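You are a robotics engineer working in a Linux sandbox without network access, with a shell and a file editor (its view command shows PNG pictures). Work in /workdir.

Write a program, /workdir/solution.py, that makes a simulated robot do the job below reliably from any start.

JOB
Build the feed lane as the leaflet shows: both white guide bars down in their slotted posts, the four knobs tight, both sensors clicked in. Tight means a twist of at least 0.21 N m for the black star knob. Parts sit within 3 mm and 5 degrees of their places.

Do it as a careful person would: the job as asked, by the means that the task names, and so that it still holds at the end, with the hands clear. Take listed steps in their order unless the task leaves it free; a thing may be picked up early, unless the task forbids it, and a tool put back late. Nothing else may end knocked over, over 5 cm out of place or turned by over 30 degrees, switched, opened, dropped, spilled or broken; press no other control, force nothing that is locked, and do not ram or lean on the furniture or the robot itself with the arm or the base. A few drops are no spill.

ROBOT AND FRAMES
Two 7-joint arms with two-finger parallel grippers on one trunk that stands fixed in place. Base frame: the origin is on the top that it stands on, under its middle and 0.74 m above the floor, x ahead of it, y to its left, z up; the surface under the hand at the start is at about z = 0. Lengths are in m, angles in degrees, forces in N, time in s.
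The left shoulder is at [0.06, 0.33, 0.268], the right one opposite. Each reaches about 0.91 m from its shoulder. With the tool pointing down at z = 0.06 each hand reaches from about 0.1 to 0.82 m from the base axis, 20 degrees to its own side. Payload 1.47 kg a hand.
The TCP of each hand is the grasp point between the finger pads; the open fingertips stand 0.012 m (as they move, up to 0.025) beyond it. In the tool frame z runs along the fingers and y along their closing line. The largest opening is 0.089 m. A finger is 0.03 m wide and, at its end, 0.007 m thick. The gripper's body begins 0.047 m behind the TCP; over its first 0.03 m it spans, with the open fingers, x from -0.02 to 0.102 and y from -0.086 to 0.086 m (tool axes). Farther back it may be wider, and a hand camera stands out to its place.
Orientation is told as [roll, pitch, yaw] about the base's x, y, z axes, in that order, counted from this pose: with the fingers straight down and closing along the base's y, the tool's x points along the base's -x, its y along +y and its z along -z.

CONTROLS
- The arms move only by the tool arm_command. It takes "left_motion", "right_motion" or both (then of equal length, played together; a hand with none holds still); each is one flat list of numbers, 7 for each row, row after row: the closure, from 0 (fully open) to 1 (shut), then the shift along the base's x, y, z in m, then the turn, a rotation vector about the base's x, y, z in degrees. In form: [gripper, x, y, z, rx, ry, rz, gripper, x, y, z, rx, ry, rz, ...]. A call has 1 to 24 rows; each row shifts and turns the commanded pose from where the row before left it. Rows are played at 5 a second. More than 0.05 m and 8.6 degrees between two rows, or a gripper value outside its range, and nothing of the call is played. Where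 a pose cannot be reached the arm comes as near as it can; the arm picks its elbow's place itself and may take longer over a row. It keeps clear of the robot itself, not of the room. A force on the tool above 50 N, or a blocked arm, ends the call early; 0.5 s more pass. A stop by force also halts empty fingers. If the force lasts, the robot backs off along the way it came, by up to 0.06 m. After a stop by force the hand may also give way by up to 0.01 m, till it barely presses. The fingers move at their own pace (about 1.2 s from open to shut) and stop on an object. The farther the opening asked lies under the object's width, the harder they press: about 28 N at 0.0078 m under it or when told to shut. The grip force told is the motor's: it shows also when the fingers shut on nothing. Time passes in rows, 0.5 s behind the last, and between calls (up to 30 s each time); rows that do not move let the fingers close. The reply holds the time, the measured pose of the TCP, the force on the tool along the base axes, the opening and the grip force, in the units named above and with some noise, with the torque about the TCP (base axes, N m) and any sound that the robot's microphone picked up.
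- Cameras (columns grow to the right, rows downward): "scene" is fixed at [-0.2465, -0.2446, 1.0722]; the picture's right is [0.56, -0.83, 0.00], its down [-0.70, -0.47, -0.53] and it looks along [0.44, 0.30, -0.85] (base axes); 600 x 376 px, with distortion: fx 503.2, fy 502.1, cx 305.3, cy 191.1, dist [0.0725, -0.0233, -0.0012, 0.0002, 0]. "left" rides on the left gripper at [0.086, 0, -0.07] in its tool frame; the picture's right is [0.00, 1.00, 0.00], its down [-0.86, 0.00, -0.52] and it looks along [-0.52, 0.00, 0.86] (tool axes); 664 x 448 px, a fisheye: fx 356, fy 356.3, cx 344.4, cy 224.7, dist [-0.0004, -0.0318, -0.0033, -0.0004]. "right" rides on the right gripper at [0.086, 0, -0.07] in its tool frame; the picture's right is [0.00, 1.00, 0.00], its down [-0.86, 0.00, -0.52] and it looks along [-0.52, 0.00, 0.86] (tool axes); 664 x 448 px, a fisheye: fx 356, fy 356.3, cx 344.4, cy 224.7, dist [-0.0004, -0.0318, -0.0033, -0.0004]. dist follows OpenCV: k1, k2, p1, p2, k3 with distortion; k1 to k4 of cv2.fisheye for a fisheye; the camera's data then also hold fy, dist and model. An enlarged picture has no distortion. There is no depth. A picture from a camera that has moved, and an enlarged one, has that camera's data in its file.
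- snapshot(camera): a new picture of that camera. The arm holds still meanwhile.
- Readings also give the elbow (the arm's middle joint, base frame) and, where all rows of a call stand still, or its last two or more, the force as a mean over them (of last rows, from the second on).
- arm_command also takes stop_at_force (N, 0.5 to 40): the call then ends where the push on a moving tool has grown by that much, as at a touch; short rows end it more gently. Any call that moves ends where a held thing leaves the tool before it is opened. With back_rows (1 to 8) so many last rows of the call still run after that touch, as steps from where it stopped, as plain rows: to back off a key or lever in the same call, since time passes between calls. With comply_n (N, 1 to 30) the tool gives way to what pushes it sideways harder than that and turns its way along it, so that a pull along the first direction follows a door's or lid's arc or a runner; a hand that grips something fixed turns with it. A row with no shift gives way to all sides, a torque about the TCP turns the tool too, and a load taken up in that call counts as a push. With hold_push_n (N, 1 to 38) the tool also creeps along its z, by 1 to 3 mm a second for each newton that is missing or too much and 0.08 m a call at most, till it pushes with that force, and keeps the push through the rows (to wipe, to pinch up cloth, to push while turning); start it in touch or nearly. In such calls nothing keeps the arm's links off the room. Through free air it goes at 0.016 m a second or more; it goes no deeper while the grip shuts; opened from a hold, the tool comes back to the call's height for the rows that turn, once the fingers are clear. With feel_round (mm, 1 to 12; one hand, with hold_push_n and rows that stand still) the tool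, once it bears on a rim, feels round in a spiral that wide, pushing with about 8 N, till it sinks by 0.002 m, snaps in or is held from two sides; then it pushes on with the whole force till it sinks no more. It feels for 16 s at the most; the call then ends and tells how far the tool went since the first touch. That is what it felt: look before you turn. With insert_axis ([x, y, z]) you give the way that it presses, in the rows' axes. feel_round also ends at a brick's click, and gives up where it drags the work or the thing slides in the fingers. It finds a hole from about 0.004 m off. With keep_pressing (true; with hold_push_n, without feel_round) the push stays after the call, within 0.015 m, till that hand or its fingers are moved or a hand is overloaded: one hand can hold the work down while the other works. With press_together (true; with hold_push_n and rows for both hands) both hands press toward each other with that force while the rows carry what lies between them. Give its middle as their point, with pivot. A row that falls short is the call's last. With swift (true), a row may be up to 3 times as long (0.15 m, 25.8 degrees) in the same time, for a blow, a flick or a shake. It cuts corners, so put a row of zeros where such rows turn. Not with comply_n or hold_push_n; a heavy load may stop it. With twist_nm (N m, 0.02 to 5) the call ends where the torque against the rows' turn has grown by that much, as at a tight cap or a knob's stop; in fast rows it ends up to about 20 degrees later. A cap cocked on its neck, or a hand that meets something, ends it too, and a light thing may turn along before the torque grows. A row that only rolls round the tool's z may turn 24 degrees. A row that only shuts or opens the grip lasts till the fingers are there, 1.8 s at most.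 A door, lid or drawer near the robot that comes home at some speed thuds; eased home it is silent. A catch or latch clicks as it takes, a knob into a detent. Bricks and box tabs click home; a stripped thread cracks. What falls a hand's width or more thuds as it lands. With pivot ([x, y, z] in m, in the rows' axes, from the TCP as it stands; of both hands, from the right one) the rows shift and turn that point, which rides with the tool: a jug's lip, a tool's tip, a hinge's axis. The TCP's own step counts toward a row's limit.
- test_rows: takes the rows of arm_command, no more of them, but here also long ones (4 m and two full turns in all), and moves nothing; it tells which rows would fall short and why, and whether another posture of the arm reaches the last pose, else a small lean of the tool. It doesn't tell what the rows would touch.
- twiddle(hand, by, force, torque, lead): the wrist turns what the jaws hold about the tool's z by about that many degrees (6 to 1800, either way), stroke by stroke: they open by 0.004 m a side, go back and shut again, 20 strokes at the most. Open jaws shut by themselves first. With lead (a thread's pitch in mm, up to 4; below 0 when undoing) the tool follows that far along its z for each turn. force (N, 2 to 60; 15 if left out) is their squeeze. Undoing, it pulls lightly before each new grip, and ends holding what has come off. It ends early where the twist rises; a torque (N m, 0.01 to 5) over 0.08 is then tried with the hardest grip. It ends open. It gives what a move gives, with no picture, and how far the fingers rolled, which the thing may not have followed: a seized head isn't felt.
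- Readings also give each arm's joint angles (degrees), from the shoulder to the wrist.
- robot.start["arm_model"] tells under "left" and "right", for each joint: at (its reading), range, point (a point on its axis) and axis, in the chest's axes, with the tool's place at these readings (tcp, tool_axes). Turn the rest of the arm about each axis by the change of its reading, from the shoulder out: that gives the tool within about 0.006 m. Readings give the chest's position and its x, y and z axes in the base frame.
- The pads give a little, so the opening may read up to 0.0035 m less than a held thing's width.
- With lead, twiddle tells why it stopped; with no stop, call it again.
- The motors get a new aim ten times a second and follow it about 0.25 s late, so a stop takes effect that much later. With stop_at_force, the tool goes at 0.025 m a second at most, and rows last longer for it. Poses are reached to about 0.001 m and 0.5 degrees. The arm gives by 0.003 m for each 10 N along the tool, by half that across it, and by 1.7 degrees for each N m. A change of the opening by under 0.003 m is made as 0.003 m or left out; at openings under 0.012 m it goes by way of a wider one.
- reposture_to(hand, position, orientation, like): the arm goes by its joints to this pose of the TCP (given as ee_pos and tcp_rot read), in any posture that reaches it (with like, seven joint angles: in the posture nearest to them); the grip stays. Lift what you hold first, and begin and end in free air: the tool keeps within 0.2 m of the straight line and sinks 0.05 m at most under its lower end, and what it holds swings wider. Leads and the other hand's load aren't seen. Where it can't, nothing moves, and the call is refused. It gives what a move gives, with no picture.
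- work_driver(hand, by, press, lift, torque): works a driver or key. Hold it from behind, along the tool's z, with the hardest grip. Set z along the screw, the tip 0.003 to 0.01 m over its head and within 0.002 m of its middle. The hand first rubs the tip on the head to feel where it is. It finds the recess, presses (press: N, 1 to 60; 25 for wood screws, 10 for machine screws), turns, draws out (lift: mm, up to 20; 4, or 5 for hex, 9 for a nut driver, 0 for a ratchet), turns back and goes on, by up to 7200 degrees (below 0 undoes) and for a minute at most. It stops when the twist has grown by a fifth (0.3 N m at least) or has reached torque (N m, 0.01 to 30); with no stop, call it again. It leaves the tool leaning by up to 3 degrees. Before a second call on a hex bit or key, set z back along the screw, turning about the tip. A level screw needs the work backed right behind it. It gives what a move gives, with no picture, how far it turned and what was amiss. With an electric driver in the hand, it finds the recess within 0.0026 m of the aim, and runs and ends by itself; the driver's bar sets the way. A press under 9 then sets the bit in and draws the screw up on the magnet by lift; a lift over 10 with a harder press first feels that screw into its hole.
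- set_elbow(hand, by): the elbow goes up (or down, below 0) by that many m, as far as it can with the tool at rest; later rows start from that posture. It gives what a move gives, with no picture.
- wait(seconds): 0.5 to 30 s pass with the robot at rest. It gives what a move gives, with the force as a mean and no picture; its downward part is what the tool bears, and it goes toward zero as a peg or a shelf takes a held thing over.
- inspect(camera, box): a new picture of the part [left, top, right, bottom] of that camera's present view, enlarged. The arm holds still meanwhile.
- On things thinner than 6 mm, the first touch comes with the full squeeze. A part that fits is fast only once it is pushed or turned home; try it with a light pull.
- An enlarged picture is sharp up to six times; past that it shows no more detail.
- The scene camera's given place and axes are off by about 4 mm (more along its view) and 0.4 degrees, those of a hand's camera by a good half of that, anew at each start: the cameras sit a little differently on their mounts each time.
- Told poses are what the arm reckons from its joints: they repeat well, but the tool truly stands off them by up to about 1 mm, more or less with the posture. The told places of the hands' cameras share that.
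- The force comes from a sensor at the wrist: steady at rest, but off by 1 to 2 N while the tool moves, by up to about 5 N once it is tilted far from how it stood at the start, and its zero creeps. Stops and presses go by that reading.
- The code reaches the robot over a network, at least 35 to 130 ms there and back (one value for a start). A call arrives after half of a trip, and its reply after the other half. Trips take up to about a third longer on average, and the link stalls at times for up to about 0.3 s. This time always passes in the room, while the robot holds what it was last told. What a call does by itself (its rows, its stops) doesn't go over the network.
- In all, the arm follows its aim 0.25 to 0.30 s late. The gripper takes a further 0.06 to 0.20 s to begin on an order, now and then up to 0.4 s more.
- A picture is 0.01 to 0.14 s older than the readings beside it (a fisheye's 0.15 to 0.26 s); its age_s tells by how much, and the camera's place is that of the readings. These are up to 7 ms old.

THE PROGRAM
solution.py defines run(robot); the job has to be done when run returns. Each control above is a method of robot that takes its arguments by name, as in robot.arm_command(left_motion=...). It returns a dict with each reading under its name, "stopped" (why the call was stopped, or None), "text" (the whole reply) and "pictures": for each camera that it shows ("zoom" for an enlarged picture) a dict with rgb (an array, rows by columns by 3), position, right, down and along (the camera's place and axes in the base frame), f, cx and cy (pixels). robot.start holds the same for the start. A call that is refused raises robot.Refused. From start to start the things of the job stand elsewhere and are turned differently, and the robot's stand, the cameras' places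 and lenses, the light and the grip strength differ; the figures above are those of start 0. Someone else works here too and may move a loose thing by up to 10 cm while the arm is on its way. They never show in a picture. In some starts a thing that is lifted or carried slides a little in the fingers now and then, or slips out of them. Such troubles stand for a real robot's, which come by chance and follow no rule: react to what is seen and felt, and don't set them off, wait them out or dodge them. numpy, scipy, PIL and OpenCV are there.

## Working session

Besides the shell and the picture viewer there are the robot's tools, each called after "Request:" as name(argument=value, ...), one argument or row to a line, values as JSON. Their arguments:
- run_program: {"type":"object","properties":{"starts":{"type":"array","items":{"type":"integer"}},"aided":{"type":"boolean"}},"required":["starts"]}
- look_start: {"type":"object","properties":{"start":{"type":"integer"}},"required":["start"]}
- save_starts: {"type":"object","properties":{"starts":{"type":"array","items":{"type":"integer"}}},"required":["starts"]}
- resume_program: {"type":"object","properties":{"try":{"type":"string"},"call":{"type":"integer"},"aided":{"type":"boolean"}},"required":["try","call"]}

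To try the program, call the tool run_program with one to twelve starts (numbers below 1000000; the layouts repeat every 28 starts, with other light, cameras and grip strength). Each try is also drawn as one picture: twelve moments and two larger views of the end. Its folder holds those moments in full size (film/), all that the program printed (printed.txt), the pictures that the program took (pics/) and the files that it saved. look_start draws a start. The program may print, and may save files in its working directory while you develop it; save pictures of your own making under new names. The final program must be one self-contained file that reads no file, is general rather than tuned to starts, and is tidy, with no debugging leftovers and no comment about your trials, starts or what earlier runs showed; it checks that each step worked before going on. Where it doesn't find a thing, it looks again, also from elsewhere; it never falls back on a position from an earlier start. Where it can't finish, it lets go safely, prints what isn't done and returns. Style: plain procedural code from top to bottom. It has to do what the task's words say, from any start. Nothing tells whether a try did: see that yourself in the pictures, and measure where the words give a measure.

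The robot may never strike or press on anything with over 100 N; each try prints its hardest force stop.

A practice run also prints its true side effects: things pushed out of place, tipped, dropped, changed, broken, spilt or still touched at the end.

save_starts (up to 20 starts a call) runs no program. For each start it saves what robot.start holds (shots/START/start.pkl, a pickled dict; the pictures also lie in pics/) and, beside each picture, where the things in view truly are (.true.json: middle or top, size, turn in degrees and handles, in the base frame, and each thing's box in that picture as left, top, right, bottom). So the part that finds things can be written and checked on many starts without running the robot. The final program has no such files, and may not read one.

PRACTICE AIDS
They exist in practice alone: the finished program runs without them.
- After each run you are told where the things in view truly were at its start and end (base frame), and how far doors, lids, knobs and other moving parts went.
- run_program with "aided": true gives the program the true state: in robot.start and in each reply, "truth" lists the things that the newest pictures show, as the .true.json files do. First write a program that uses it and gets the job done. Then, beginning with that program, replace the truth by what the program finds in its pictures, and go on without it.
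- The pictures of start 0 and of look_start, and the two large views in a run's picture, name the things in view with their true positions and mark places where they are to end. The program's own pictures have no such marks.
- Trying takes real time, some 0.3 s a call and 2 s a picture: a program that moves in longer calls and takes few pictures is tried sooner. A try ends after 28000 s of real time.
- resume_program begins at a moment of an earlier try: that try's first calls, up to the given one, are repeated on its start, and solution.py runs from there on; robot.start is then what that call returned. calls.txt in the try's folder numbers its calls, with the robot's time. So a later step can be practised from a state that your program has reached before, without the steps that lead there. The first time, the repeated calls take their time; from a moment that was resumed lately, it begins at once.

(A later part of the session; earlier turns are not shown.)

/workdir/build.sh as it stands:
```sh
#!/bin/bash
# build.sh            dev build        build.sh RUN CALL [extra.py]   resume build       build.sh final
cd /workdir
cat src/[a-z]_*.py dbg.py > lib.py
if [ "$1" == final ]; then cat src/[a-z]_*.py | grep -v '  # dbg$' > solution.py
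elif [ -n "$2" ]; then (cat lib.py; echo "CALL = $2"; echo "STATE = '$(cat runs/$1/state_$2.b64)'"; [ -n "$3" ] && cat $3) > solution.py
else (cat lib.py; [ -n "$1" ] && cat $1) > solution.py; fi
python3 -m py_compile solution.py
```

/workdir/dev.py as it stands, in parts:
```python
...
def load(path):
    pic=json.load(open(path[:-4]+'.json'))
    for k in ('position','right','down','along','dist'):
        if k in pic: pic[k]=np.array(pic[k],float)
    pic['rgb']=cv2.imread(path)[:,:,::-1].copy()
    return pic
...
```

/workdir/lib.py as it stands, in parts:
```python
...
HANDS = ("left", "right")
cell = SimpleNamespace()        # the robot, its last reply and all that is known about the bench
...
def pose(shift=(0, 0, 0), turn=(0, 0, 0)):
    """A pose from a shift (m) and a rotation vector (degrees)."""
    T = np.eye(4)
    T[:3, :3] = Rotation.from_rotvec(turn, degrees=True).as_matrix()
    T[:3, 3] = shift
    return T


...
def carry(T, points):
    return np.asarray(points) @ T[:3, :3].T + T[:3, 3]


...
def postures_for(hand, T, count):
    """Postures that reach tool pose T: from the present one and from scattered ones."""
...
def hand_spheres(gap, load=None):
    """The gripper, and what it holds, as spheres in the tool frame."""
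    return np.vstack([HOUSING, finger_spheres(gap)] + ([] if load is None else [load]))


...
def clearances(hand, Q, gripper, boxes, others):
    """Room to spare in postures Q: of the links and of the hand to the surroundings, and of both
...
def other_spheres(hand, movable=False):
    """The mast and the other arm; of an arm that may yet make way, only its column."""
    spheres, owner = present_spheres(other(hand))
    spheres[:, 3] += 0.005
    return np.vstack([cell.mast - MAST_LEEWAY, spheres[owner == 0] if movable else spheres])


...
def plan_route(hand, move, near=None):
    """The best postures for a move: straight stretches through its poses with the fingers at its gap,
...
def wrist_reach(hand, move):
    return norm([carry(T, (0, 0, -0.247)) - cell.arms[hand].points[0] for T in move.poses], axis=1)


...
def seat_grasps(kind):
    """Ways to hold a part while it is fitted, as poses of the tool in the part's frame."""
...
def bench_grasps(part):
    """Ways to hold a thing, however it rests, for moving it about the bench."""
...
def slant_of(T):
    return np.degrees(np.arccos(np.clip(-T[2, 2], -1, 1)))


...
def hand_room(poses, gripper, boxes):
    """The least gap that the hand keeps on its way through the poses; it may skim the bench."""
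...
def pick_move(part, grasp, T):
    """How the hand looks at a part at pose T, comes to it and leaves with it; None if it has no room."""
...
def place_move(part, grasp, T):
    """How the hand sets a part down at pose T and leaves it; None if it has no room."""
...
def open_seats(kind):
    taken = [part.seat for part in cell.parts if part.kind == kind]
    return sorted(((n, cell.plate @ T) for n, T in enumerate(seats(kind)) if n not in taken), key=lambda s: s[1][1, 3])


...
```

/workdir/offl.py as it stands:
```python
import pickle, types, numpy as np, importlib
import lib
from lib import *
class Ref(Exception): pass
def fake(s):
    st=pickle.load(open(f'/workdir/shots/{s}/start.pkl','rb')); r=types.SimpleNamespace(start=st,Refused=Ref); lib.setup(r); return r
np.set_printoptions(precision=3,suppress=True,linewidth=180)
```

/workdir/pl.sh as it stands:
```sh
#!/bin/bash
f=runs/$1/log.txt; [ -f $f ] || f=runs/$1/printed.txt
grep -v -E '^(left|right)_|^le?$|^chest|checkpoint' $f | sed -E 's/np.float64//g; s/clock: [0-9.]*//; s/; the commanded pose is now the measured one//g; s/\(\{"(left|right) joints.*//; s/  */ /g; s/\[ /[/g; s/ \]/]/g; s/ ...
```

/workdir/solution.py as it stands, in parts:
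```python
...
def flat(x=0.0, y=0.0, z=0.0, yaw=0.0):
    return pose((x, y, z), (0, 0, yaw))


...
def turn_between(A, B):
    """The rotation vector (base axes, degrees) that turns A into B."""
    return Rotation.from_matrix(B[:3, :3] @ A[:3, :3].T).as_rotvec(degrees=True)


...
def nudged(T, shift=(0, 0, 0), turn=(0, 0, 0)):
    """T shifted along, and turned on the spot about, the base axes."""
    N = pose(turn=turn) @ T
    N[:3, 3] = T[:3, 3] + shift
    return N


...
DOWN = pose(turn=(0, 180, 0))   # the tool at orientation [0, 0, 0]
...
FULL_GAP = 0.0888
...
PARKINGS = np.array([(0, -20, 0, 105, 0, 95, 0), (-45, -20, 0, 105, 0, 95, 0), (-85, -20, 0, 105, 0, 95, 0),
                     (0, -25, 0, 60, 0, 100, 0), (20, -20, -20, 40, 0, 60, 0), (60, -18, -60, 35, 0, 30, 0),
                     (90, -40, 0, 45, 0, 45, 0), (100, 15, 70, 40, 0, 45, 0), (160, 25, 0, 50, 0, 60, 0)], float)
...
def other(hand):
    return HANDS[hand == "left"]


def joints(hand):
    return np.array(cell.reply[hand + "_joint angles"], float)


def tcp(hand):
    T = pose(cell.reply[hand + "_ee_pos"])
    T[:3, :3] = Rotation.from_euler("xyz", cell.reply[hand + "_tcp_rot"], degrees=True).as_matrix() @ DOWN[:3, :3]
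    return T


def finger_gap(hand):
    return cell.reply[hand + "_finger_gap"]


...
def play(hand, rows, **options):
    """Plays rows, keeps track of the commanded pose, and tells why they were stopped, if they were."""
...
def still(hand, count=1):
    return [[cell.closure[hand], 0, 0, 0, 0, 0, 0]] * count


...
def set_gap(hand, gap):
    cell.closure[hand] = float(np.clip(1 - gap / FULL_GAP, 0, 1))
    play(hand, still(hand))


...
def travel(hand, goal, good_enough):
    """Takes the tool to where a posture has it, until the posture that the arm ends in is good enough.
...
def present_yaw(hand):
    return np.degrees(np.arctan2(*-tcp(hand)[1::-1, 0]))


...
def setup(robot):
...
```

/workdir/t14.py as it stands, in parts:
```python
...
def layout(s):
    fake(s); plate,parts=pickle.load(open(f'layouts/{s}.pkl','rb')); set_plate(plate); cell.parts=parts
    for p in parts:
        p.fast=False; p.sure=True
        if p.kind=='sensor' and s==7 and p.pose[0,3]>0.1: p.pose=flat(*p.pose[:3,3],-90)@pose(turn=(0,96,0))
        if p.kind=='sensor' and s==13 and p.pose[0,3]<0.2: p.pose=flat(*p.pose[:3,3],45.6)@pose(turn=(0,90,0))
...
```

View /workdir/pics/m1.png

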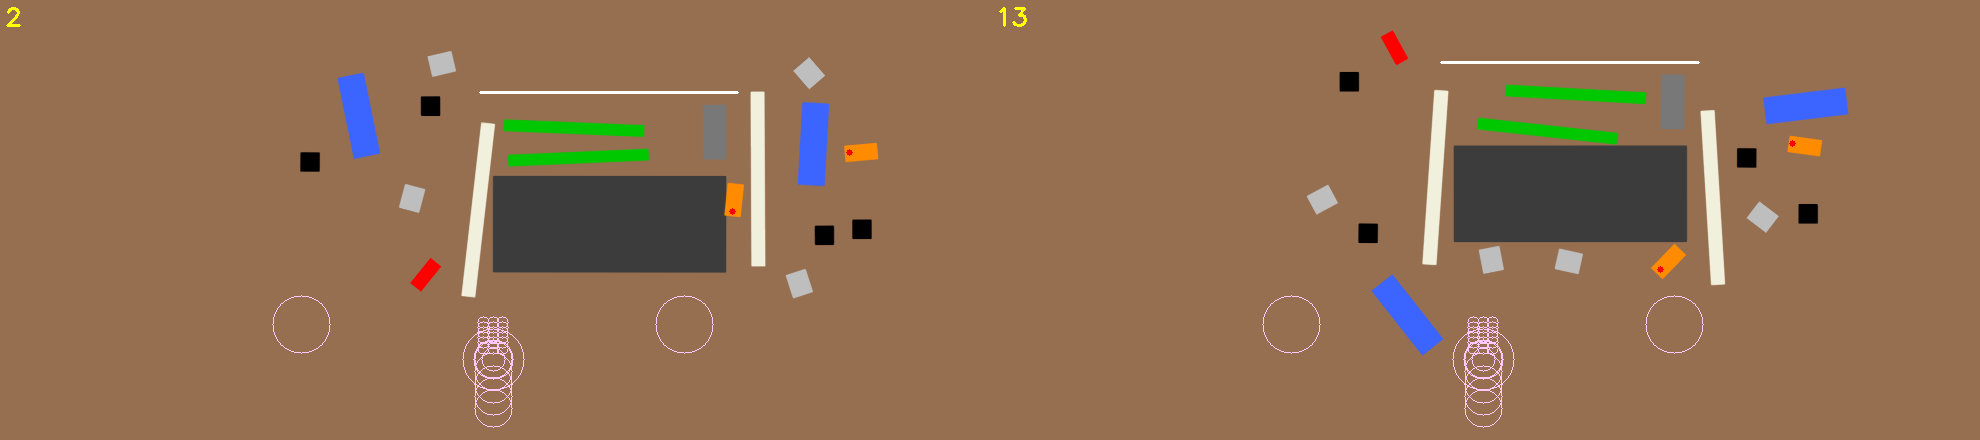

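```bash
cd /workdir; cat > t22.py <<'E'
from t14 import *
layout(2)
part=[p for p in cell.parts if p.kind=='post' and p.pose[1,3]<-0.5 and p.pose[0,3]<.2][0]
print(part.pose)
for g in seat_grasps('post')+bench_grasps(part):
    m=pick_move(part,g,part.pose)
    if m:
        r=plan_route('right',m)
        gripper=hand_spheres(m.gap)
        middles = np.array([carry(T, gripper[:, :3]) for T in m.poses])
        Q=postures_for('right',m.poses[0],48)
        cl=clearances('right',Q,gripper,m.boxes,other_spheres('right',True)) if len(Q) else None
        print(round(slant_of(m.tool)), round(m.cost,2), r and round(r.cost,2), m.poses[0][:3,3],m.poses[1][:3,3], wrist_reach('right',m), len(Q), cl and np.max(cl,axis=1))
E
OMP_NUM_THREADS=1 python3 t22.py | head -70
```

```text
[[-0.952  0.307 -0.     0.132]
 [-0.307 -0.952 -0.    -0.527]
 [-0.    -0.     1.     0.052]
 [ 0.     0.     0.     1.   ]]
0 -3.3 2.49 [ 0.132 -0.527  0.212] [ 0.132 -0.527  0.212] [0.284 0.284 0.241 0.224 0.228 0.34 ] 36 [0.22  0.1   0.094]
0 -3.3 2.49 [ 0.132 -0.527  0.212] [ 0.132 -0.527  0.212] [0.284 0.284 0.241 0.224 0.228 0.34 ] 40 [0.22  0.1   0.094]
15 -2.05 2.17 [ 0.116 -0.532  0.215] [ 0.116 -0.532  0.215] [0.289 0.289 0.248 0.231 0.234 0.342] 34 [0.22  0.111 0.096]
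15 -2.05 2.09 [ 0.148 -0.522  0.215] [ 0.148 -0.522  0.215] [0.294 0.294 0.253 0.235 0.239 0.345] 39 [0.22  0.097 0.098]
15 -2.05 1.97 [ 0.148 -0.522  0.215] [ 0.148 -0.522  0.215] [0.294 0.294 0.253 0.235 0.239 0.345] 38 [0.22  0.097 0.098]
15 -2.05 2.19 [ 0.116 -0.532  0.215] [ 0.116 -0.532  0.215] [0.289 0.289 0.248 0.231 0.234 0.342] 31 [0.22  0.111 0.096]
60 5.38 0.0 [-0.014 -0.575  0.25 ] [ 0.086 -0.542  0.25 ] [0.43  0.347 0.331 0.308 0.306 0.337] 41 [0.217 0.19  0.164]
60 6.08 0.0 [-0.008 -0.572  0.25 ] [ 0.092 -0.54   0.25 ] [0.424 0.341 0.326 0.303 0.301 0.332] 36 [0.22  0.19  0.162]
60 6.08 0.01 [-0.021 -0.577  0.25 ] [ 0.079 -0.544  0.25 ] [0.436 0.352 0.337 0.313 0.311 0.341] 37 [0.215 0.19  0.166]
45 2.63 0.22 [ 0.023 -0.563  0.219] [ 0.094 -0.54   0.219] [0.373 0.321 0.297 0.276 0.276 0.34 ] 37 [0.22  0.18  0.144]
45 3.33 0.34 [ 0.029 -0.56   0.219] [ 0.101 -0.537  0.219] [0.368 0.316 0.292 0.271 0.272 0.336] 40 [0.22  0.175 0.14 ]
45 3.33 0.08 [ 0.03  -0.56   0.219] [ 0.087 -0.542  0.219] [0.367 0.325 0.302 0.28  0.281 0.343] 36 [0.22  0.174 0.139]
30 0.38 1.33 [ 0.091 -0.541  0.216] [ 0.105 -0.536  0.216] [0.309 0.302 0.268 0.249 0.251 0.341] 32 [0.22  0.127 0.104]
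30 1.08 1.46 [ 0.098 -0.538  0.216] [ 0.112 -0.534  0.216] [0.305 0.298 0.264 0.245 0.247 0.339] 37 [0.22  0.123 0.102]
30 1.08 1.23 [ 0.098 -0.538  0.216] [ 0.098 -0.538  0.216] [0.305 0.305 0.272 0.252 0.254 0.344] 34 [0.22  0.123 0.102]
15 -1.37 2.19 [ 0.118 -0.532  0.215] [ 0.118 -0.532  0.215] [0.289 0.289 0.248 0.23  0.234 0.342] 34 [0.22  0.11  0.096]
15 -0.67 2.24 [ 0.125 -0.53   0.215] [ 0.125 -0.53   0.215] [0.287 0.287 0.246 0.228 0.232 0.34 ] 40 [0.22  0.107 0.095]
15 -0.67 2.14 [ 0.111 -0.534  0.215] [ 0.111 -0.534  0.215] [0.291 0.291 0.25  0.232 0.235 0.343] 36 [0.22  0.113 0.096]
0 -2.62 2.47 [ 0.132 -0.527  0.212] [ 0.132 -0.527  0.212] [0.284 0.284 0.241 0.224 0.228 0.341] 38 [0.22  0.1   0.094]
0 -1.92 2.47 [ 0.139 -0.525  0.212] [ 0.139 -0.525  0.212] [0.284 0.284 0.241 0.225 0.228 0.341] 39 [0.22  0.098 0.095]
0 -1.92 2.48 [ 0.125 -0.529  0.212] [ 0.125 -0.529  0.212] [0.284 0.284 0.241 0.224 0.228 0.341] 30 [0.22  0.103 0.094]
15 -1.37 2.1 [ 0.146 -0.523  0.215] [ 0.146 -0.523  0.215] [0.293 0.293 0.253 0.235 0.238 0.345] 37 [0.22  0.097 0.098]
15 -0.67 2.02 [ 0.152 -0.521  0.215] [ 0.152 -0.521  0.215] [0.295 0.295 0.255 0.237 0.24  0.346] 37 [0.22  0.096 0.099]
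15 -0.67 2.18 [ 0.139 -0.525  0.215] [ 0.139 -0.525  0.215] [0.291 0.291 0.25  0.233 0.236 0.343] 40 [0.22  0.099 0.097]
30 0.38 1.09 [ 0.159 -0.519  0.216] [ 0.159 -0.519  0.216] [0.309 0.309 0.276 0.257 0.259 0.347] 38 [0.22  0.096 0.104]
30 1.08 0.92 [ 0.165 -0.517  0.216] [ 0.165 -0.517  0.216] [0.313 0.313 0.281 0.261 0.263 0.35 ] 42 [0.22  0.095 0.107]
30 1.08 1.2 [ 0.152 -0.521  0.216] [ 0.152 -0.521  0.216] [0.306 0.306 0.272 0.253 0.255 0.344] 41 [0.22  0.097 0.102]
45 2.63 0.0 [ 0.17  -0.515  0.215] [ 0.17  -0.515  0.215] [0.329 0.329 0.308 0.286 0.286 0.348] 38 [0.22  0.095 0.111]
45 3.98 0.0 [ 0.176 -0.513  0.215] [ 0.176 -0.513  0.215] [0.334 0.334 0.313 0.291 0.291 0.352] 37 [0.22  0.094 0.115]
45 3.33 0.06 [ 0.163 -0.517  0.215] [ 0.163 -0.517  0.215] [0.324 0.324 0.303 0.281 0.282 0.344] 39 [0.22  0.096 0.109]
60 8.51 0.78 [ 0.172 -0.515  0.214] [ 0.172 -0.515  0.214] [0.344 0.344 0.338 0.314 0.312 0.342] 40 [0.207 0.096 0.119]
30 0.38 1.03 [ 0.173 -0.514  0.216] [ 0.159 -0.519  0.216] [0.317 0.309 0.276 0.257 0.259 0.347] 40 [0.22  0.094 0.11 ]
30 1.08 1.17 [ 0.166 -0.516  0.216] [ 0.152 -0.521  0.216] [0.313 0.306 0.272 0.253 0.255 0.344] 36 [0.22  0.094 0.107]
30 1.08 0.91 [ 0.165 -0.517  0.216] [ 0.165 -0.517  0.216] [0.313 0.313 0.281 0.261 0.263 0.35 ] 39 [0.22  0.095 0.107]
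15 -1.37 1.98 [ 0.146 -0.523  0.215] [ 0.146 -0.523  0.215] [0.293 0.293 0.253 0.235 0.238 0.345] 37 [0.22  0.097 0.098]
15 -0.67 2.03 [ 0.139 -0.525  0.215] [ 0.139 -0.525  0.215] [0.291 0.291 0.25  0.233 0.236 0.343] 36 [0.22  0.099 0.097]
15 -0.67 1.92 [ 0.152 -0.521  0.215] [ 0.152 -0.521  0.215] [0.295 0.295 0.255 0.237 0.24  0.346] 34 [0.22  0.096 0.099]
0 -2.62 2.46 [ 0.132 -0.527  0.212] [ 0.132 -0.527  0.212] [0.284 0.284 0.241 0.224 0.228 0.341] 40 [0.22  0.1   0.094]
0 -1.92 2.48 [ 0.125 -0.529  0.212] [ 0.125 -0.529  0.212] [0.284 0.284 0.241 0.224 0.228 0.341] 36 [0.22  0.103 0.094]
0 -1.92 2.47 [ 0.139 -0.525  0.212] [ 0.139 -0.525  0.212] [0.284 0.284 0.241 0.225 0.228 0.341] 39 [0.22  0.098 0.095]
15 -1.37 2.2 [ 0.118 -0.532  0.215] [ 0.118 -0.532  0.215] [0.289 0.289 0.248 0.23  0.234 0.342] 33 [0.22  0.11  0.096]
15 -0.67 2.12 [ 0.111 -0.534  0.215] [ 0.111 -0.534  0.215] [0.291 0.291 0.25  0.232 0.235 0.343] 38 [0.22  0.113 0.096]
15 -0.67 2.21 [ 0.125 -0.53   0.215] [ 0.125 -0.53   0.215] [0.287 0.287 0.246 0.228 0.232 0.34 ] 38 [0.22  0.107 0.095]
30 0.38 1.35 [ 0.105 -0.536  0.216] [ 0.105 -0.536  0.216] [0.302 0.302 0.268 0.249 0.251 0.341] 37 [0.22  0.119 0.1  ]
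30 1.08 1.23 [ 0.098 -0.538  0.216] [ 0.098 -0.538  0.216] [0.305 0.305 0.272 0.252 0.254 0.344] 40 [0.22  0.123 0.102]
30 1.08 1.46 [ 0.112 -0.534  0.216] [ 0.112 -0.534  0.216] [0.298 0.298 0.264 0.245 0.247 0.339] 39 [0.22  0.116 0.098]
45 2.63 0.27 [ 0.094 -0.54   0.215] [ 0.094 -0.54   0.215] [0.319 0.319 0.297 0.276 0.276 0.34 ] 37 [0.22  0.124 0.105]
45 3.33 0.12 [ 0.087 -0.542  0.215] [ 0.087 -0.542  0.215] [0.323 0.323 0.302 0.28  0.281 0.343] 42 [0.22  0.129 0.108]
45 3.33 0.39 [ 0.101 -0.537  0.215] [ 0.101 -0.537  0.215] [0.314 0.314 0.292 0.271 0.272 0.336] 37 [0.22  0.12  0.103]
60 5.38 0.2 [ 0.086 -0.542  0.213] [ 0.086 -0.542  0.213] [0.337 0.337 0.331 0.308 0.306 0.337] 32 [0.22  0.127 0.111]
60 6.08 0.22 [ 0.079 -0.544  0.213] [ 0.079 -0.544  0.213] [0.343 0.343 0.337 0.313 0.311 0.341] 41 [0.22  0.131 0.114]
60 6.08 0.16 [ 0.092 -0.54   0.213] [ 0.092 -0.54   0.213] [0.332 0.332 0.326 0.303 0.301 0.332] 41 [0.22  0.122 0.108]
```

```bash
cd /workdir; cat > t22.py <<'E'
from t14 import *
layout(2)
part=[p for p in cell.parts if p.kind=='post' and p.pose[1,3]<-0.5 and p.pose[0,3]<.2][0]
print(cell.plate)
for n,T in open_seats('post')[:2]:
  print(n,T[:3,3])
  for g in seat_grasps('post'):
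    m=place_move(part,g,T)
    if not m: print('no move', hand_room([T@g.tool],hand_spheres(.042),[])); continue
    for hand in HANDS:
        r=plan_route(hand,m)
        gripper=hand_spheres(m.gap)
        out=[]
        for P in m.poses[:2]:
          Q=postures_for(hand,P,96)
          cl=clearances(hand,Q,gripper,m.boxes,other_spheres(hand,True)) if len(Q) else None
          out+=[len(Q), cl and np.max(cl,axis=1)]
        print(hand,round(slant_of(m.tool)), m.tool[:3,2], round(m.cost,2), r and round(r.cost,2), wrist_reach(hand,m), out)
E
OMP_NUM_THREADS=1 python3 t22.py | head -70
```

```text
[[ 1.     0.001  0.     0.234]
 [-0.001  1.    -0.    -0.2  ]
 [-0.     0.     1.     0.   ]
 [ 0.     0.     0.     1.   ]]
1 [ 0.286 -0.359  0.063]
left 0 [ 0.  0. -1.] -0.96 None [0.773 0.731 0.737 0.751] [0, None, 0, None]
right 0 [ 0.  0. -1.] -0.96 1.82 [0.352 0.245 0.262 0.298] [78, array([0.22 , 0.258, 0.127]), 86, array([0.22 , 0.01 , 0.117])]
left 0 [-0. -0. -1.] -0.96 None [0.773 0.731 0.737 0.751] [0, None, 0, None]
right 0 [-0. -0. -1.] -0.96 1.81 [0.352 0.245 0.262 0.298] [68, array([0.22 , 0.258, 0.127]), 87, array([0.22 , 0.01 , 0.117])]
left 15 [-0.    -0.259 -0.966] 0.05 0.0 [0.709 0.664 0.661 0.676] [81, array([0.22 , 0.259, 0.12 ]), 73, array([0.089, 0.017, 0.111])]
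right 15 [-0.    -0.259 -0.966] 0.05 1.81 [0.349 0.244 0.262 0.298] [76, array([0.22 , 0.259, 0.125]), 86, array([0.089, 0.017, 0.116])]
left 15 [ 0.     0.259 -0.966] 0.05 None [0.835 0.797 0.811 0.824] [0, None, 0, None]
right 15 [ 0.     0.259 -0.966] 0.05 1.13 [0.36  0.26  0.279 0.313] [70, array([0.22 , 0.259, 0.13 ]), 83, array([0.085, 0.012, 0.121])]
left 15 [ 0.     0.259 -0.966] 0.05 None [0.835 0.797 0.811 0.824] [0, None, 0, None]
right 15 [ 0.     0.259 -0.966] 0.05 1.13 [0.36  0.26  0.279 0.313] [74, array([0.22 , 0.259, 0.13 ]), 87, array([0.085, 0.012, 0.121])]
left 15 [-0.    -0.259 -0.966] 0.05 0.0 [0.709 0.664 0.661 0.676] [63, array([0.22 , 0.259, 0.12 ]), 50, array([0.089, 0.017, 0.111])]
right 15 [-0.    -0.259 -0.966] 0.05 1.81 [0.349 0.244 0.262 0.298] [70, array([0.22 , 0.259, 0.125]), 85, array([0.089, 0.017, 0.116])]
0 [ 0.182 -0.359  0.063]
no move -0.0064442096708280175
no move -0.0064442096708280175
no move -0.01075976339148229
no move 0.0004840707399566338
no move 0.0004840707399566338
no move -0.01075976339148229
```

```bash
cd /workdir; ls -t e*.py t*.py | head; cat e10.py; cat t21.py; cat t20.py; head -c 3000 runs/016_start4/printed.txt; ls runs/016_start4
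```

```text
t22.py
t14.py
ed.py
t21.py
e10.py
t20.py
t19.py
t18.py
t17.py
t16.py
import re
def real_run(robot):
    setup(robot); cell.wall_x, cell.wall_y = 0.74, -0.9
    cell.fixed=[(flat(0.3,-0.2,0.07),np.array([0.5,0.7,0.07])),(flat(0.62,-0.2,0.15),np.array([0.1,0.23,0.15]))]
    out=[]; rng=np.random.default_rng(1)
    for h,q,park in (('left',[55,10,0,105,0,70,0],8),('right',[0,-30,0,135,0,75,0],8),('right',[50,-20,0,130,0,70,50],2)):
        travel(other(h),PARKINGS[park])
        for j7 in (-120,0,120):
            travel(h,np.array(q[:6]+[j7],float)); T0=tcp(h)
            for k in range(14):
                tgt=(0.06,-0.33) if q[0]!=50 else (0,0)
                p=np.array([tgt[0]+rng.normal()*0.03,tgt[1]+rng.normal()*0.04,rng.uniform(0.02,0.25)])
                d=p-T0[:3,3]; turn=np.array([0,0,rng.uniform(-50,50)])+rng.normal(size=3)*8*(k%2)
                out.append([h,joints(h),joints(other(h)),T0,d,turn,[]])
            for actual in (FULL_GAP,0.02):
                set_gap(h,actual)
                for o in out[-14:]:
                    for c in (0,0.78):
                        rows=[[c,*(o[4]*0.3),*(o[5]*0.3)]]+[[c,*(o[4]*0.025),*(o[5]*0.025)]]*23
                        if actual==FULL_GAP or c: o[6].append(robot.test_rows(**{h+'_motion':np.ravel(rows).tolist()})['text'])
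            set_gap(h,FULL_GAP)
    pickle.dump(out,open('selflog.pkl','wb'))
from offl import *
import re
fake(4)
log=pickle.load(open('runs/016_start4/selflog.pkl','rb')); data=[]
for h,q,qo,T0,d,turn,texts in log:
    fs=[]
    for t in texts:
        m=re.search(r'\(row (\d+): ([^;]*);',t); fs.append((int(m.group(1)),m.group(2)[:30]) if m else (25,'ok'))
    first=fs[0][0]
    cell.reply=dict(cell.reply); cell.reply[other(h)+'_joint angles']=qo
    fr=lambda k:0.3+0.025*(k-1)
    Q=q[None].copy(); qs=[]; A=T0
    for k in range(1,25):
        T=nudged(T0,d*fr(k),turn*fr(k))
        for Tm in between(A,T,0.006,3):
            for _ in range(2): Q=Q+step_toward(h,Q,Tm,0.004)[0]
        A=T; qs.append(Q[0])
    qs=np.array(qs); col=np.vstack([a.spheres[a.links==0] for a in cell.arms.values()])
    def gaps(k,gap):
        mid,rad,own=body_spheres(h,qs[k-1:k],hand_spheres(gap)); s=own==7
        o=present_spheres(other(h))[0]
        return [round(1000*float(x[0])) for x in (sphere_gap(mid[:,s],rad[s],col[:,:3],col[:,3]),sphere_gap(mid[:,(own>2)&~s],rad[(own>2)&~s],np.r_[col,o][:,:3],np.r_[col,o][:,3]),sphere_gap(mid[:,own>0],rad[own>0],cell.mast[:,:3],cell.mast[:,3]))]
    k=min(first,24); T=tool_poses(h,qs[k-1])[0]
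    data.append((h,qs,fs,qo))
    print(h[0],[f[0] for f in fs],fs[0][1][-12:],'open',gaps(k,FULL_GAP),'shut',gaps(min(fs[2][0],24),0.02),'col in tool',carry(inv(T),(0.06,-0.33,T[2,3]+0.05))[:2],round(T[2,3],2)) if len(data)%2 else 0
pickle.dump(data,open('self16.pkl','wb'))
from offl import *
import re,glob
def pairs(hand,q,qo,gap=0.0888):
    m,r,o=body_spheres(hand,q[None],hand_spheres(gap)); m=m[0]
    m2,r2,o2=body_spheres(other(hand),qo[None],hand_spheres(0.0888)); m2=m2[0]
    out={}
    g=lambda A,ra,B,rb: round(1000*sphere_gap(A,ra,B,rb))
    best=min((g(m[o==a],r[o==a],m2[o2==b],r2[o2==b]),a,b) for a in np.unique(o) if a>0 for b in np.unique(o2))
    mast=min((g(m[o==a],r[o==a],cell.mast[:,:3],cell.mast[:,3]),a) for a in np.unique(o) if a>0)
    own=min((g(m[o==a],r[o==a],m[o==b],r[o==b]),a,b) for a,l in PAIRS_APART.items() for b in np.unique(o) if b>=l)
    return 'other',[int(x) for x in best],'mast',[int(x) for x in mast],'own',[int(x) for x in own]
if __name__=='__main__':
  for f in sorted(glob.glob('runs/015*/printed.txt')):
    s=int(f.split('start')[1].split('/')[0]); fake(s); seen=set()
    for l in open(f):
        if 'REFUSED' in l:
            hand=l.split()[3]; v=[np.array(x.split(),float) for x in re.findall(r'\[([^\]]*)\]',l)[1:4]]
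            key=tuple(np.round(v[1]/8))
            if key in seen: continue
            seen.add(key); print(s,hand,v[1].round(),*pairs(hand,v[1],v[2]), tool_poses(hand,v[1])[0][:3,3])
0 said; 444 calls;  []
calls.pkl
calls.txt
film
film.png
log.txt
pics
printed.txt
selflog.pkl
solution.py
```

```bash
cd /workdir; cp -r src bak/src_17; python3 -c "
import pickle
s=pickle.load(open('shots/4/start.pkl','rb')); print(s['pictures']['scene']['position'], s['right_ee_pos'])
import collections
L=pickle.load(open('runs/016_start4/selflog.pkl','rb')); print(L[0][6][0][:700]); print(L[50][6][0][:700])
"; cat > e11.py <<'E'
import re
def column_test(robot):
    setup(robot); cell.wall_x, cell.wall_y = 0.74, -0.9
    cell.fixed=[(flat(0.3,-0.2,0.07),np.array([0.5,0.7,0.07])),(flat(0.62,-0.2,0.15),np.array([0.1,0.23,0.15]))]
    out=[]
    def go(h,q): travel(h,np.array(q,float),lambda:True)
    for h,q,park in (('right',[0,-30,0,135,0,75,0],2),('left',[65,25,0,85,0,70,0],7)):
        go(other(h),PARKINGS[park])
        for j7 in (-85,85):
            go(h,q[:6]+[j7])
            for gap in (0.0,0.021,0.034,0.046,0.07)[::1 if h=='right' else 2]:
                set_gap(h,gap); play(h,still(h,2)); T0=tcp(h); c=cell.closure[h]
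                for z in (0.03,0.106,0.16):
                    for dyaw in range(-82,90,15):
                        def ask(r0,step):
                            T=nudged(flat(0.06+r0,-0.33,z,present_yaw(h)+dyaw)@DOWN)
                            rows=[[c,*(T[:3,3]-T0[:3,3]),*turn_between(T0,T)]]+[[c,-step,0,0,0,0,0]]*23
                            t=robot.test_rows(**{h+'_motion':np.ravel(rows).tolist()})['text']
                            m=re.search(r'row (\d+): ([^;]*);',t)
                            return (r0-step*(int(m.group(1))-1) if m else 0), t
                        r,t=ask(0.21,0.005); r2,t2=ask(r+0.012,0.001) if r else (0,'')
                        out.append((h,joints(h),joints(other(h)),T0,finger_gap(h),z,present_yaw(h)+dyaw,r,r2,t,t2))
                pickle.dump(out,open('col.pkl','wb'))
            set_gap(h,FULL_GAP)
full_run=real_run
def real_run(robot):
    (column_test if abs(robot.start['pictures']['scene']['position'][0]-XX)<1e-4 else full_run)(robot)
E
python3 - <<'E'
import pickle
s=pickle.load(open('/workdir/shots/4/start.pkl','rb')); t=open('/workdir/e11.py').read().replace('XX',f"({s['pictures']['scene']['position'][0]})"); open('/workdir/e11.py','w').write(t)
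E
./build.sh e11.py; tail -3 solution.py
```

```text
[ 0.0355 -0.5419  1.1545] [0.0695, -0.7301, 0.372]
left hand would fall short: row 14, 15, 16, 17, 18, 19, 20, 21, 22, 23, 24 (row 14: the arm would meet the other arm; short by 0.004 m and 0.0 degrees; no clear posture reaches the last pose from here)
right hand would fall short: row 14, 15, 16, 17, 18, 19, 20, 21, 22, 23, 24 (row 14: the arm would meet the robot's body; short by 0.007 m and 0.0 degrees; no clear posture reaches the last pose from here)
full_run=real_run
def real_run(robot):
    (column_test if abs(robot.start['pictures']['scene']['position'][0]-(0.0355))<1e-4 else full_run)(robot)
```

Request:
run_program(
  starts=[4,0,3,8,9,10],
  aided=true,
)

```text
start 4: the program ran to its end; ended at 72 s after 749 calls; force stops 0; side effects: none; picture: runs/017_start4/film.png
truly, at the start (base frame, m): green slide strip middle [0.41, -0.189, 0.008], turned -90.0 degrees; white guide bar middle [0.438, 0.009, 0.05], turned -2.0 degrees; blue bridge middle [0.141, -0.014, 0.006], turned -25.0 degrees; green slide strip middle [0.452, -0.18, 0.008], turned -89.0 degrees; white guide bar middle [0.252, -0.48, 0.05], turned 2.0 degrees; blue bridge middle [0.373, -0.614, 0.006], turned -43.0 degrees; slotted post middle [0.137, 0.217, 0.052], turned -90.0 degrees; slotted post middle [0.511, 0.215, 0.052], turned -36.0 degrees; slotted post middle [0.082, -0.559, 0.052], turned -174.0 degrees; slotted post middle [0.245, -0.624, 0.052], turned -140.0 degrees; red stop block middle [0.537, 0.151, 0.028], turned 111.0 degrees; orange sensor middle [0.564, -0.687, 0.013], turned -27.0 degrees; orange sensor middle [0.56, -0.544, 0.013], turned -47.0 degrees; black star knob middle [0.376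, 0.071, 0.012], turned 115.0 degrees; black star knob middle [0.379, 0.202, 0.012], turned -121.0 degrees; black star knob middle [0.223, -0.706, 0.012], turned 2.0 degrees
truly, at the end (base frame, m): green slide strip middle [0.41, -0.189, 0.008], turned -90.0 degrees; white guide bar middle [0.438, 0.009, 0.05], turned -2.0 degrees; blue bridge middle [0.141, -0.014, 0.006], turned -25.0 degrees; green slide strip middle [0.452, -0.18, 0.008], turned -89.0 degrees; white guide bar middle [0.252, -0.48, 0.05], turned 2.0 degrees; blue bridge middle [0.373, -0.614, 0.006], turned -43.0 degrees; slotted post middle [0.137, 0.217, 0.052], turned -90.0 degrees; slotted post middle [0.511, 0.215, 0.052], turned -36.0 degrees; slotted post middle [0.082, -0.559, 0.052], turned -174.0 degrees; slotted post middle [0.245, -0.624, 0.052], turned -140.0 degrees; red stop block middle [0.537, 0.151, 0.028], turned 111.0 degrees; orange sensor middle [0.564, -0.687, 0.013], turned -27.0 degrees; orange sensor middle [0.56, -0.544, 0.013], turned -47.0 degrees; black star knob middle [0.376, 0.071, 0.012], turned 115.0 degrees; black star knob middle [0.379, 0.202, 0.012], turned -121.0 degrees; black star knob middle [0.223, -0.706, 0.012], turned 2.0 degrees
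1 said; 749 calls;  ['Traceback (most recent call last):\n  File "solution.py", line 499, in travel\n    go_by_joints(hand, plan_travel(hand, goal, detour=attempt > 1), 25 if attempt else 50)\n                       ~~~~~~~~~~~^^^^^^^^^^^^^^^^^^^^^^^^^^^^^^^^\n  File "solution.py", line 416, in plan_travel\n    raise Trouble("the robot is in its own way")\n<run_path>.Trouble: the robot is in its own way\n']

start 0: the program ran to its end; ended at 2263 s after 844 calls; force stops 0; side effects: none; picture: runs/017_start0/film.png
truly, at the start (base frame, m): green slide strip middle [0.367, 0.18, 0.008], turned -90.0 degrees; white guide bar middle [0.233, 0.433, 0.05], turned 2.0 degrees; blue bridge middle [0.428, 0.612, 0.006], turned 104.0 degrees; green slide strip middle [0.417, 0.207, 0.008], turned -85.0 degrees; white guide bar middle [0.269, -0.054, 0.05], turned -8.0 degrees; blue bridge middle [0.494, -0.204, 0.006], turned 174.0 degrees; slotted post middle [0.112, 0.492, 0.052], turned -124.0 degrees; slotted post middle [0.395, 0.532, 0.052], turned -27.0 degrees; slotted post middle [0.264, -0.287, 0.052], turned -108.0 degrees; slotted post middle [0.123, 0.104, 0.052], turned -118.0 degrees; red stop block middle [0.293, 0.515, 0.028], turned 156.0 degrees; orange sensor middle [0.098, -0.124, 0.013], turned -19.0 degrees; orange sensor middle [0.37, -0.177, 0.013], turned -68.0 degrees; black star knob middle [0.015, 0.475, 0.012], turned 2.0 degrees; black star knob middle [0.216, 0.593, 0.012], turned -120.0 degrees; black star knob middle [0.093, 0.027, 0.012], turned 155.0 degrees
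truly, at the end (base frame, m): green slide strip middle [0.215, 0.2, 0.019], turned -90.0 degrees; white guide bar middle [0.288, 0.2, 0.066], turned -90.0 degrees; blue bridge middle [0.235, 0.366, 0.122], turned 90.0 degrees; green slide strip middle [0.255, 0.2, 0.019], turned -90.0 degrees; white guide bar middle [0.184, 0.201, 0.066], turned -90.0 degrees; blue bridge middle [0.236, 0.035, 0.122], turned 90.0 degrees; slotted post middle [0.183, 0.359, 0.063], turned 90.0 degrees; slotted post middle [0.287, 0.359, 0.063], turned 91.0 degrees; slotted post middle [0.183, 0.041, 0.063], turned -90.0 degrees; slotted post middle [0.287, 0.041, 0.063], turned -91.0 degrees; red stop block middle [0.235, 0.035, 0.039], turned 90.0 degrees; orange sensor middle [0.235, 0.366, 0.131], turned 103.0 degrees; orange sensor middle [0.236, 0.035, 0.131], turned -174.0 degrees; black star knob middle [0.183, 0.366, 0.14], turned -64.0 degrees; black star knob middle [0.287, 0.366, 0.14], turned -148.0 degrees; black star knob middle [0.287, 0.034, 0.14], turned -55.0 degrees
7 said; 844 calls; 147:Trouble: the strip does not sit right. | 329:Trouble: the post does not sit right. | 617:Trouble: the knob is not tight yet (None). | 629:Trouble: the knob is not tight yet (the wrist has no room to roll) | 640:Trouble: the knob is not tight yet (the wrist has no room to roll) | 717:Trouble: the ['844:The feed lane is built.']

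start 3: the program ran to its end; ended at 2015 s after 740 calls; force stops 0; side effects: none; picture: runs/017_start3/film.png
truly, at the start (base frame, m): green slide strip middle [0.348, 0.19, 0.008], turned -97.0 degrees; white guide bar middle [0.227, 0.42, 0.05], turned -2.0 degrees; blue bridge middle [0.464, 0.499, 0.006], turned -110.0 degrees; green slide strip middle [0.409, 0.279, 0.008], turned -86.0 degrees; white guide bar middle [0.396, -0.052, 0.05], turned 1.0 degrees; blue bridge middle [0.42, -0.119, 0.006], turned -78.0 degrees; slotted post middle [0.077, 0.161, 0.052], turned -78.0 degrees; slotted post middle [0.279, 0.502, 0.052], turned -123.0 degrees; slotted post middle [0.206, -0.142, 0.052], turned 55.0 degrees; slotted post middle [0.078, -0.115, 0.052], turned 96.0 degrees; red stop block middle [0.131, 0.551, 0.028], turned 153.0 degrees; orange sensor middle [0.417, 0.068, 0.013], turned -12.0 degrees; orange sensor middle [0.332, -0.285, 0.013], turned 136.0 degrees; black star knob middle [0.261, 0.563, 0.012], turned 93.0 degrees; black star knob middle [0.212, 0.704, 0.012], turned -167.0 degrees; black star knob middle [0.204, -0.227, 0.012], turned -121.0 degrees
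truly, at the end (base frame, m): green slide strip middle [0.256, 0.2, 0.019], turned 90.0 degrees; white guide bar middle [0.183, 0.199, 0.066], turned -90.0 degrees; blue bridge middle [0.236, 0.366, 0.122], turned 90.0 degrees; green slide strip middle [0.214, 0.281, 0.023], turned -90.0 degrees; white guide bar middle [0.287, 0.199, 0.066], turned 90.0 degrees; blue bridge middle [0.234, 0.034, 0.122], turned -90.0 degrees; slotted post middle [0.287, 0.359, 0.063], turned 89.0 degrees; slotted post middle [0.183, 0.359, 0.063], turned 90.0 degrees; slotted post middle [0.287, 0.041, 0.063], turned -90.0 degrees; slotted post middle [0.183, 0.041, 0.063], turned -90.0 degrees; red stop block middle [0.235, 0.035, 0.039], turned 90.0 degrees; orange sensor middle [0.236, 0.366, 0.131], turned -105.0 degrees; orange sensor middle [0.234, 0.034, 0.131], turned -90.0 degrees; black star knob middle [0.287, 0.366, 0.14], turned 75.0 degrees; black star knob middle [0.183, 0.366, 0.14], turned 167.0 degrees; black star knob middle [0.287, 0.034, 0.14], turned -146.0 degrees
4 said; 740 calls; 603:Trouble: the knob is not tight yet (None). | 615:Trouble: the knob is not tight yet (the wrist has no room to roll) | 626:Trouble: the knob is not tight yet (the wrist has no room to roll) ['740:The feed lane is built.']

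start 8: the program ran to its end; ended at 1859 s after 763 calls; force stops 0; side effects: none; picture: runs/017_start8/film.png
truly, at the start (base frame, m): green slide strip middle [0.398, -0.175, 0.008], turned -94.0 degrees; white guide bar middle [0.367, 0.048, 0.05], turned -4.0 degrees; blue bridge middle [0.365, 0.333, 0.006], turned -74.0 degrees; green slide strip middle [0.459, -0.205, 0.008], turned -85.0 degrees; white guide bar middle [0.36, -0.45, 0.05], turned 3.0 degrees; blue bridge middle [0.519, -0.527, 0.006], turned -83.0 degrees; slotted post middle [0.371, 0.171, 0.052], turned 142.0 degrees; slotted post middle [0.227, 0.137, 0.052], turned 15.0 degrees; slotted post middle [0.312, -0.623, 0.052], turned 18.0 degrees; slotted post middle [0.644, -0.527, 0.052], turned -23.0 degrees; red stop block middle [0.535, 0.244, 0.028], turned 13.0 degrees; orange sensor middle [0.293, -0.519, 0.013], turned -15.0 degrees; orange sensor middle [0.416, -0.72, 0.013], turned -3.0 degrees; black star knob middle [0.532, 0.111, 0.012], turned -149.0 degrees; black star knob middle [0.144, -0.001, 0.012], turned 27.0 degrees; black star knob middle [0.192, -0.662, 0.012], turned -139.0 degrees
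truly, at the end (base frame, m): green slide strip middle [0.265, -0.199, 0.019], turned -90.0 degrees; white guide bar middle [0.234, -0.202, 0.066], turned -90.0 degrees; blue bridge middle [0.285, -0.034, 0.122], turned -90.0 degrees; green slide strip middle [0.305, -0.2, 0.019], turned -90.0 degrees; white guide bar middle [0.336, -0.2, 0.066], turned 90.0 degrees; blue bridge middle [0.286, -0.366, 0.122], turned -90.0 degrees; slotted post middle [0.233, -0.041, 0.063], turned 91.0 degrees; slotted post middle [0.337, -0.041, 0.063], turned 89.0 degrees; slotted post middle [0.337, -0.359, 0.063], turned -89.0 degrees; slotted post middle [0.233, -0.359, 0.063], turned -91.0 degrees; red stop block middle [0.286, -0.365, 0.039], turned 90.0 degrees; orange sensor middle [0.285, -0.034, 0.131], turned -168.0 degrees; orange sensor middle [0.286, -0.366, 0.131], turned 101.0 degrees; black star knob middle [0.233, -0.034, 0.14], turned -167.0 degrees; black star knob middle [0.337, -0.034, 0.14], turned 1.0 degrees; black star knob middle [0.337, -0.366, 0.14], turned -148.0 degrees
2 said; 763 calls; 505:Trouble: stopped in row 9 (right hand): the held thing left the to ['763:The feed lane is built.']

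start 9: the program ran to its end; ended at 1837 s after 1408 calls; force stops 0; side effects: none; picture: runs/017_start9/film.png
truly, at the start (base frame, m): green slide strip middle [0.408, 0.031, 0.008], turned -84.0 degrees; white guide bar middle [0.375, 0.293, 0.05], turned 0.0 degrees; blue bridge middle [0.107, 0.462, 0.006], turned -110.0 degrees; green slide strip middle [0.463, 0.052, 0.008], turned -88.0 degrees; white guide bar middle [0.437, -0.218, 0.05], turned -1.0 degrees; blue bridge middle [0.283, -0.421, 0.006], turned -152.0 degrees; slotted post middle [0.516, 0.537, 0.052], turned 2.0 degrees; slotted post middle [0.282, 0.511, 0.052], turned 2.0 degrees; slotted post middle [0.391, -0.306, 0.052], turned -32.0 degrees; slotted post middle [0.516, -0.36, 0.052], turned -41.0 degrees; red stop block middle [0.161, 0.283, 0.028], turned 160.0 degrees; orange sensor middle [0.05, -0.232, 0.013], turned 166.0 degrees; orange sensor middle [0.281, -0.3, 0.013], turned -130.0 degrees; black star knob middle [0.441, 0.43, 0.012], turned -150.0 degrees; black star knob middle [0.252, 0.351, 0.012], turned 164.0 degrees; black star knob middle [0.052, -0.158, 0.012], turned 123.0 degrees
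truly, at the end (base frame, m): green slide strip middle [0.265, 0.05, 0.019], turned -90.0 degrees; white guide bar middle [0.375, 0.293, 0.05], turned 0.0 degrees; blue bridge middle [0.107, 0.462, 0.006], turned -110.0 degrees; green slide strip middle [0.305, 0.051, 0.019], turned -90.0 degrees; white guide bar middle [0.437, -0.218, 0.05], turned -1.0 degrees; blue bridge middle [0.283, -0.421, 0.006], turned -152.0 degrees; slotted post middle [0.516, 0.537, 0.052], turned 2.0 degrees; slotted post middle [0.282, 0.511, 0.052], turned 2.0 degrees; slotted post middle [0.391, -0.306, 0.052], turned -32.0 degrees; slotted post middle [0.516, -0.36, 0.052], turned -41.0 degrees; red stop block middle [0.286, -0.115, 0.039], turned -90.0 degrees; orange sensor middle [0.05, -0.232, 0.013], turned 166.0 degrees; orange sensor middle [0.281, -0.3, 0.013], turned -130.0 degrees; black star knob middle [0.441, 0.43, 0.012], turned -150.0 degrees; black star knob middle [0.252, 0.351, 0.012], turned 164.0 degrees; black star knob middle [0.052, -0.158, 0.012], turned 123.0 degrees
15 said; 1408 calls; 93:Trouble: the fingers met something on the way to the strip. | 105:Trouble: there is no room round the strip. | 208:Trouble: stopped in row 3 (right hand): the held thing left the to | 346:Trouble: no further block is to be seen. | 463:Trouble: no further block is to be seen. | 580:Trouble: no fur ['1408:Not fitted: 1 of 1 blocks, 4 of 4 posts, 2 of 2 bars, 2 of 2 bridges, 4 of 4 knobs, 2 of 2 sensors.']

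start 10: the program ran to its end; ended at 1685 s after 662 calls; force stops 0; side effects: none; picture: runs/017_start10/film.png
truly, at the start (base frame, m): green slide strip middle [0.4, 0.12, 0.008], turned -94.0 degrees; white guide bar middle [0.342, 0.309, 0.05], turned 0.0 degrees; blue bridge middle [0.369, 0.41, 0.006], turned -67.0 degrees; green slide strip middle [0.481, 0.04, 0.008], turned -92.0 degrees; white guide bar middle [0.35, -0.226, 0.05], turned 3.0 degrees; blue bridge middle [0.512, -0.341, 0.006], turned 108.0 degrees; slotted post middle [0.378, 0.53, 0.052], turned -125.0 degrees; slotted post middle [0.234, 0.406, 0.052], turned 94.0 degrees; slotted post middle [0.162, -0.097, 0.052], turned -110.0 degrees; slotted post middle [0.324, -0.46, 0.052], turned 108.0 degrees; red stop block middle [0.608, 0.403, 0.028], turned 87.0 degrees; orange sensor middle [0.227, -0.376, 0.013], turned -128.0 degrees; orange sensor middle [0.077, -0.183, 0.013], turned 30.0 degrees; black star knob middle [0.221, 0.51, 0.012], turned 16.0 degrees; black star knob middle [0.093, 0.188, 0.012], turned 84.0 degrees; black star knob middle [0.306, -0.392, 0.012], turned -35.0 degrees
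truly, at the end (base frame, m): green slide strip middle [0.305, 0.051, 0.019], turned -90.0 degrees; white guide bar middle [0.337, 0.049, 0.066], turned -90.0 degrees; blue bridge middle [0.285, 0.216, 0.122], turned -90.0 degrees; green slide strip middle [0.265, 0.05, 0.019], turned -90.0 degrees; white guide bar middle [0.232, 0.052, 0.066], turned 90.0 degrees; blue bridge middle [0.285, -0.115, 0.122], turned 90.0 degrees; slotted post middle [0.337, 0.209, 0.063], turned 90.0 degrees; slotted post middle [0.232, 0.21, 0.063], turned 90.0 degrees; slotted post middle [0.337, -0.109, 0.063], turned -90.0 degrees; slotted post middle [0.233, -0.109, 0.063], turned -89.0 degrees; red stop block middle [0.286, -0.115, 0.039], turned 90.0 degrees; orange sensor middle [0.285, -0.115, 0.131], turned 100.0 degrees; orange sensor middle [0.285, 0.216, 0.131], turned -102.0 degrees; black star knob middle [0.337, 0.216, 0.14], turned -12.0 degrees; black star knob middle [0.233, 0.216, 0.14], turned 59.0 degrees; black star knob middle [0.233, -0.116, 0.14], turned -56.0 degrees
2 said; 662 calls; 556:Trouble: the arm did not take the planned posture. ['662:The feed lane is built.']
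```

```bash
cd /workdir; ./pl.sh 017_start3 | sed -n '20,75p'
```

```text
[81 121s] new post [.078 -.116 .052] .722 .697
[86 128s] sure [.418 .067 .013] [.977 -.213 -.002] 1.163 .5
[92 138s] sure [.333 -.286 .013] [-.717 .697 -.001] 1.161 .442
[92 138s] plan strip left [.349 .187 .008] 1 .014 1.52
[97 147s] locate strip [1.89 1 -.38] [-.003 -.001 .001] .848 [.817 .862] [.343 .123 .763]
[99 149s] locate strip [-.013 .297 -.051] [-.314 .031 .107] .778 [.672 .81] [.083 .051 .328]
[103 155s] grip 18.0 [-.595 -.263 .12] [.27 0 .61]
[110 167s] in hand [.621 -1.083 -.14] [.095 .444 .149] [.565 .565] [.614 .578 .622]
[110 167s] base [.663 -.094 .357] [-.078 .045 .037] .537 [.097 .104 .109]
[112 170s] sank 3.2 [.1 -.2 -.6]
[113 171s] pressed 5 [-.95 2.58 3.66] 
[113 171s] at [.72 .09 2.]
[122 179s] seat strip [.712 -.295 -.985] [-.1 -1.62 -.03] .685 [.116 .149 .208]
[122 179s] plan strip left [.41 .275 .008] 0 .034 2.43
[125 182s] locate strip [2.7 -.77 -.75] [-.007 .001 .021] .799 [.815 .817] [.344 .127 .789]
[127 184s] locate strip [-.103 .34 -1.161] [-.037 -.003 .085] .664 [.609 .786] [.086 .052 .532]
[131 190s] grip 18.0 [-.034 .038 -.186] [.38 -.06 .27]
[137 198s] in hand [5.17 -1.4 20.04] [.1 -9.92 .35] [.311 .449] [.812 .395 .35]
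[137 198s] base [.729 .178 .306] [-.044 -.058 -.06] .627 [.098 .14 .109]
[139 204s] sank -14.59 [.2 .4 1.3]
[140 205s] pressed 5 [.29 -.14 1.61] 
[140 205s] at [.39 .1 -15.69]
[149 212s] seat strip [.22 .27 1.6] [1.107 -1.215 .317] .446 [.13 .232 .289]
[149 212s] plan block left [.133 .55 .027] 0 .016 1.55
[153 218s] locate block [.238 -.125 -.293] [-.04 0 -3.26] .739 [.754 .772] [.191 .366 .87]
[155 221s] locate block [.174 .265 .903] [.023 .02 -.427] .665 [.683 .643] [.055 .113 .232]
[159 226s] grip 22.0 [.069 -.014 .143] [.05 .18 .27]
[166 238s] in hand [-1.44 -1.86 -.14] [-1.059 -.556 .199] [.61 .614] [.556 .685 .672]
[166 238s] base [.023 -.696 .376] [.009 -.122 -.095] .503 [.107 .065 .152]
[168 242s] sank .077 [.3 -.2 .2]
[169 243s] pressed 5 [-.51 .87 3.57] 
[169 243s] at [.223 -.316 .077]
[174 248s] seat block [-.33 -.13 2.37] [-.129 .761 .123] .565 [.303 .085 .478]
[174 248s] plan post left [.206 -.143 .052] 1 .038 .0
[179 263s] locate post [-.896 -.527 -.024] [-.066 .017 1.319] .63 [.676 .701] [.356 .178 .704]
[181 265s] locate post [.753 .393 -.362] [-.017 -.114 .278] .744 [.792 .731] [.09 .044 .201]
[185 271s] grip 34.0 [-.084 .001 -.206] [-.51 .2 .41]
[192 280s] in hand [.852 -.782 -.315] [.64 .071 -.183] [.573 .576] [.615 .554 .644]
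[192 280s] base [.558 -.213 .022] [-.013 .026 -.045] .604 [.194 .265 .4]
[195 290s] sank 33.77 [-.3 .5 -2.6]
[196 291s] pressed 5 [-.38 2.57 -1.83] 
[196 291s] at [.18 .43 30.47]
[197 312s] pressed 10 {'feel_round': 4} [.56 .78 4.1] {'l went since the first touch': [-.0001, .0005, -.0004]}
[197 312s] at [.18 1.027 -.625]
[202 317s] seat post [.159 1.064 -1.379] [.367 .114 .881] .583 [.056 .154 .341]
[202 317s] plan post left [.078 -.116 .052] 0 .076 .0
[210 334s] locate post [.106 .631 -.463] [-.152 .16 -1.265] .568 [.786 .504] [.352 .157 .675]
[212 336s] locate post [-.622 .274 -.536] [-.032 -.147 .223] .378 [.559 .273] [.135 .064 .251]
[216 341s] grip 34.0 [.01 -.286 .001] [-.63 -.1 .44]
[223 351s] in hand [-1.81 .41 -.97] [-.493 -.344 -.115] [.319 .344] [.439 .249 .437]
[223 351s] base [.268 -.432 -.019] [-.052 .001 -.01] .482 [.163 .233 .489]
[227 364s] sank .164 [.1 0 -2.5]
[228 365s] pressed 5 [-.88 1.9 2.8] 
[228 365s] at [-.016 -.855 -.036]
[233 370s] seat post [.25 -1.02 -.551] [.031 -.139 -.069] .491 [.062 .177 .367]
[233 370s] plan post left [.079 .158 .052] 2 14.99 2.09
```

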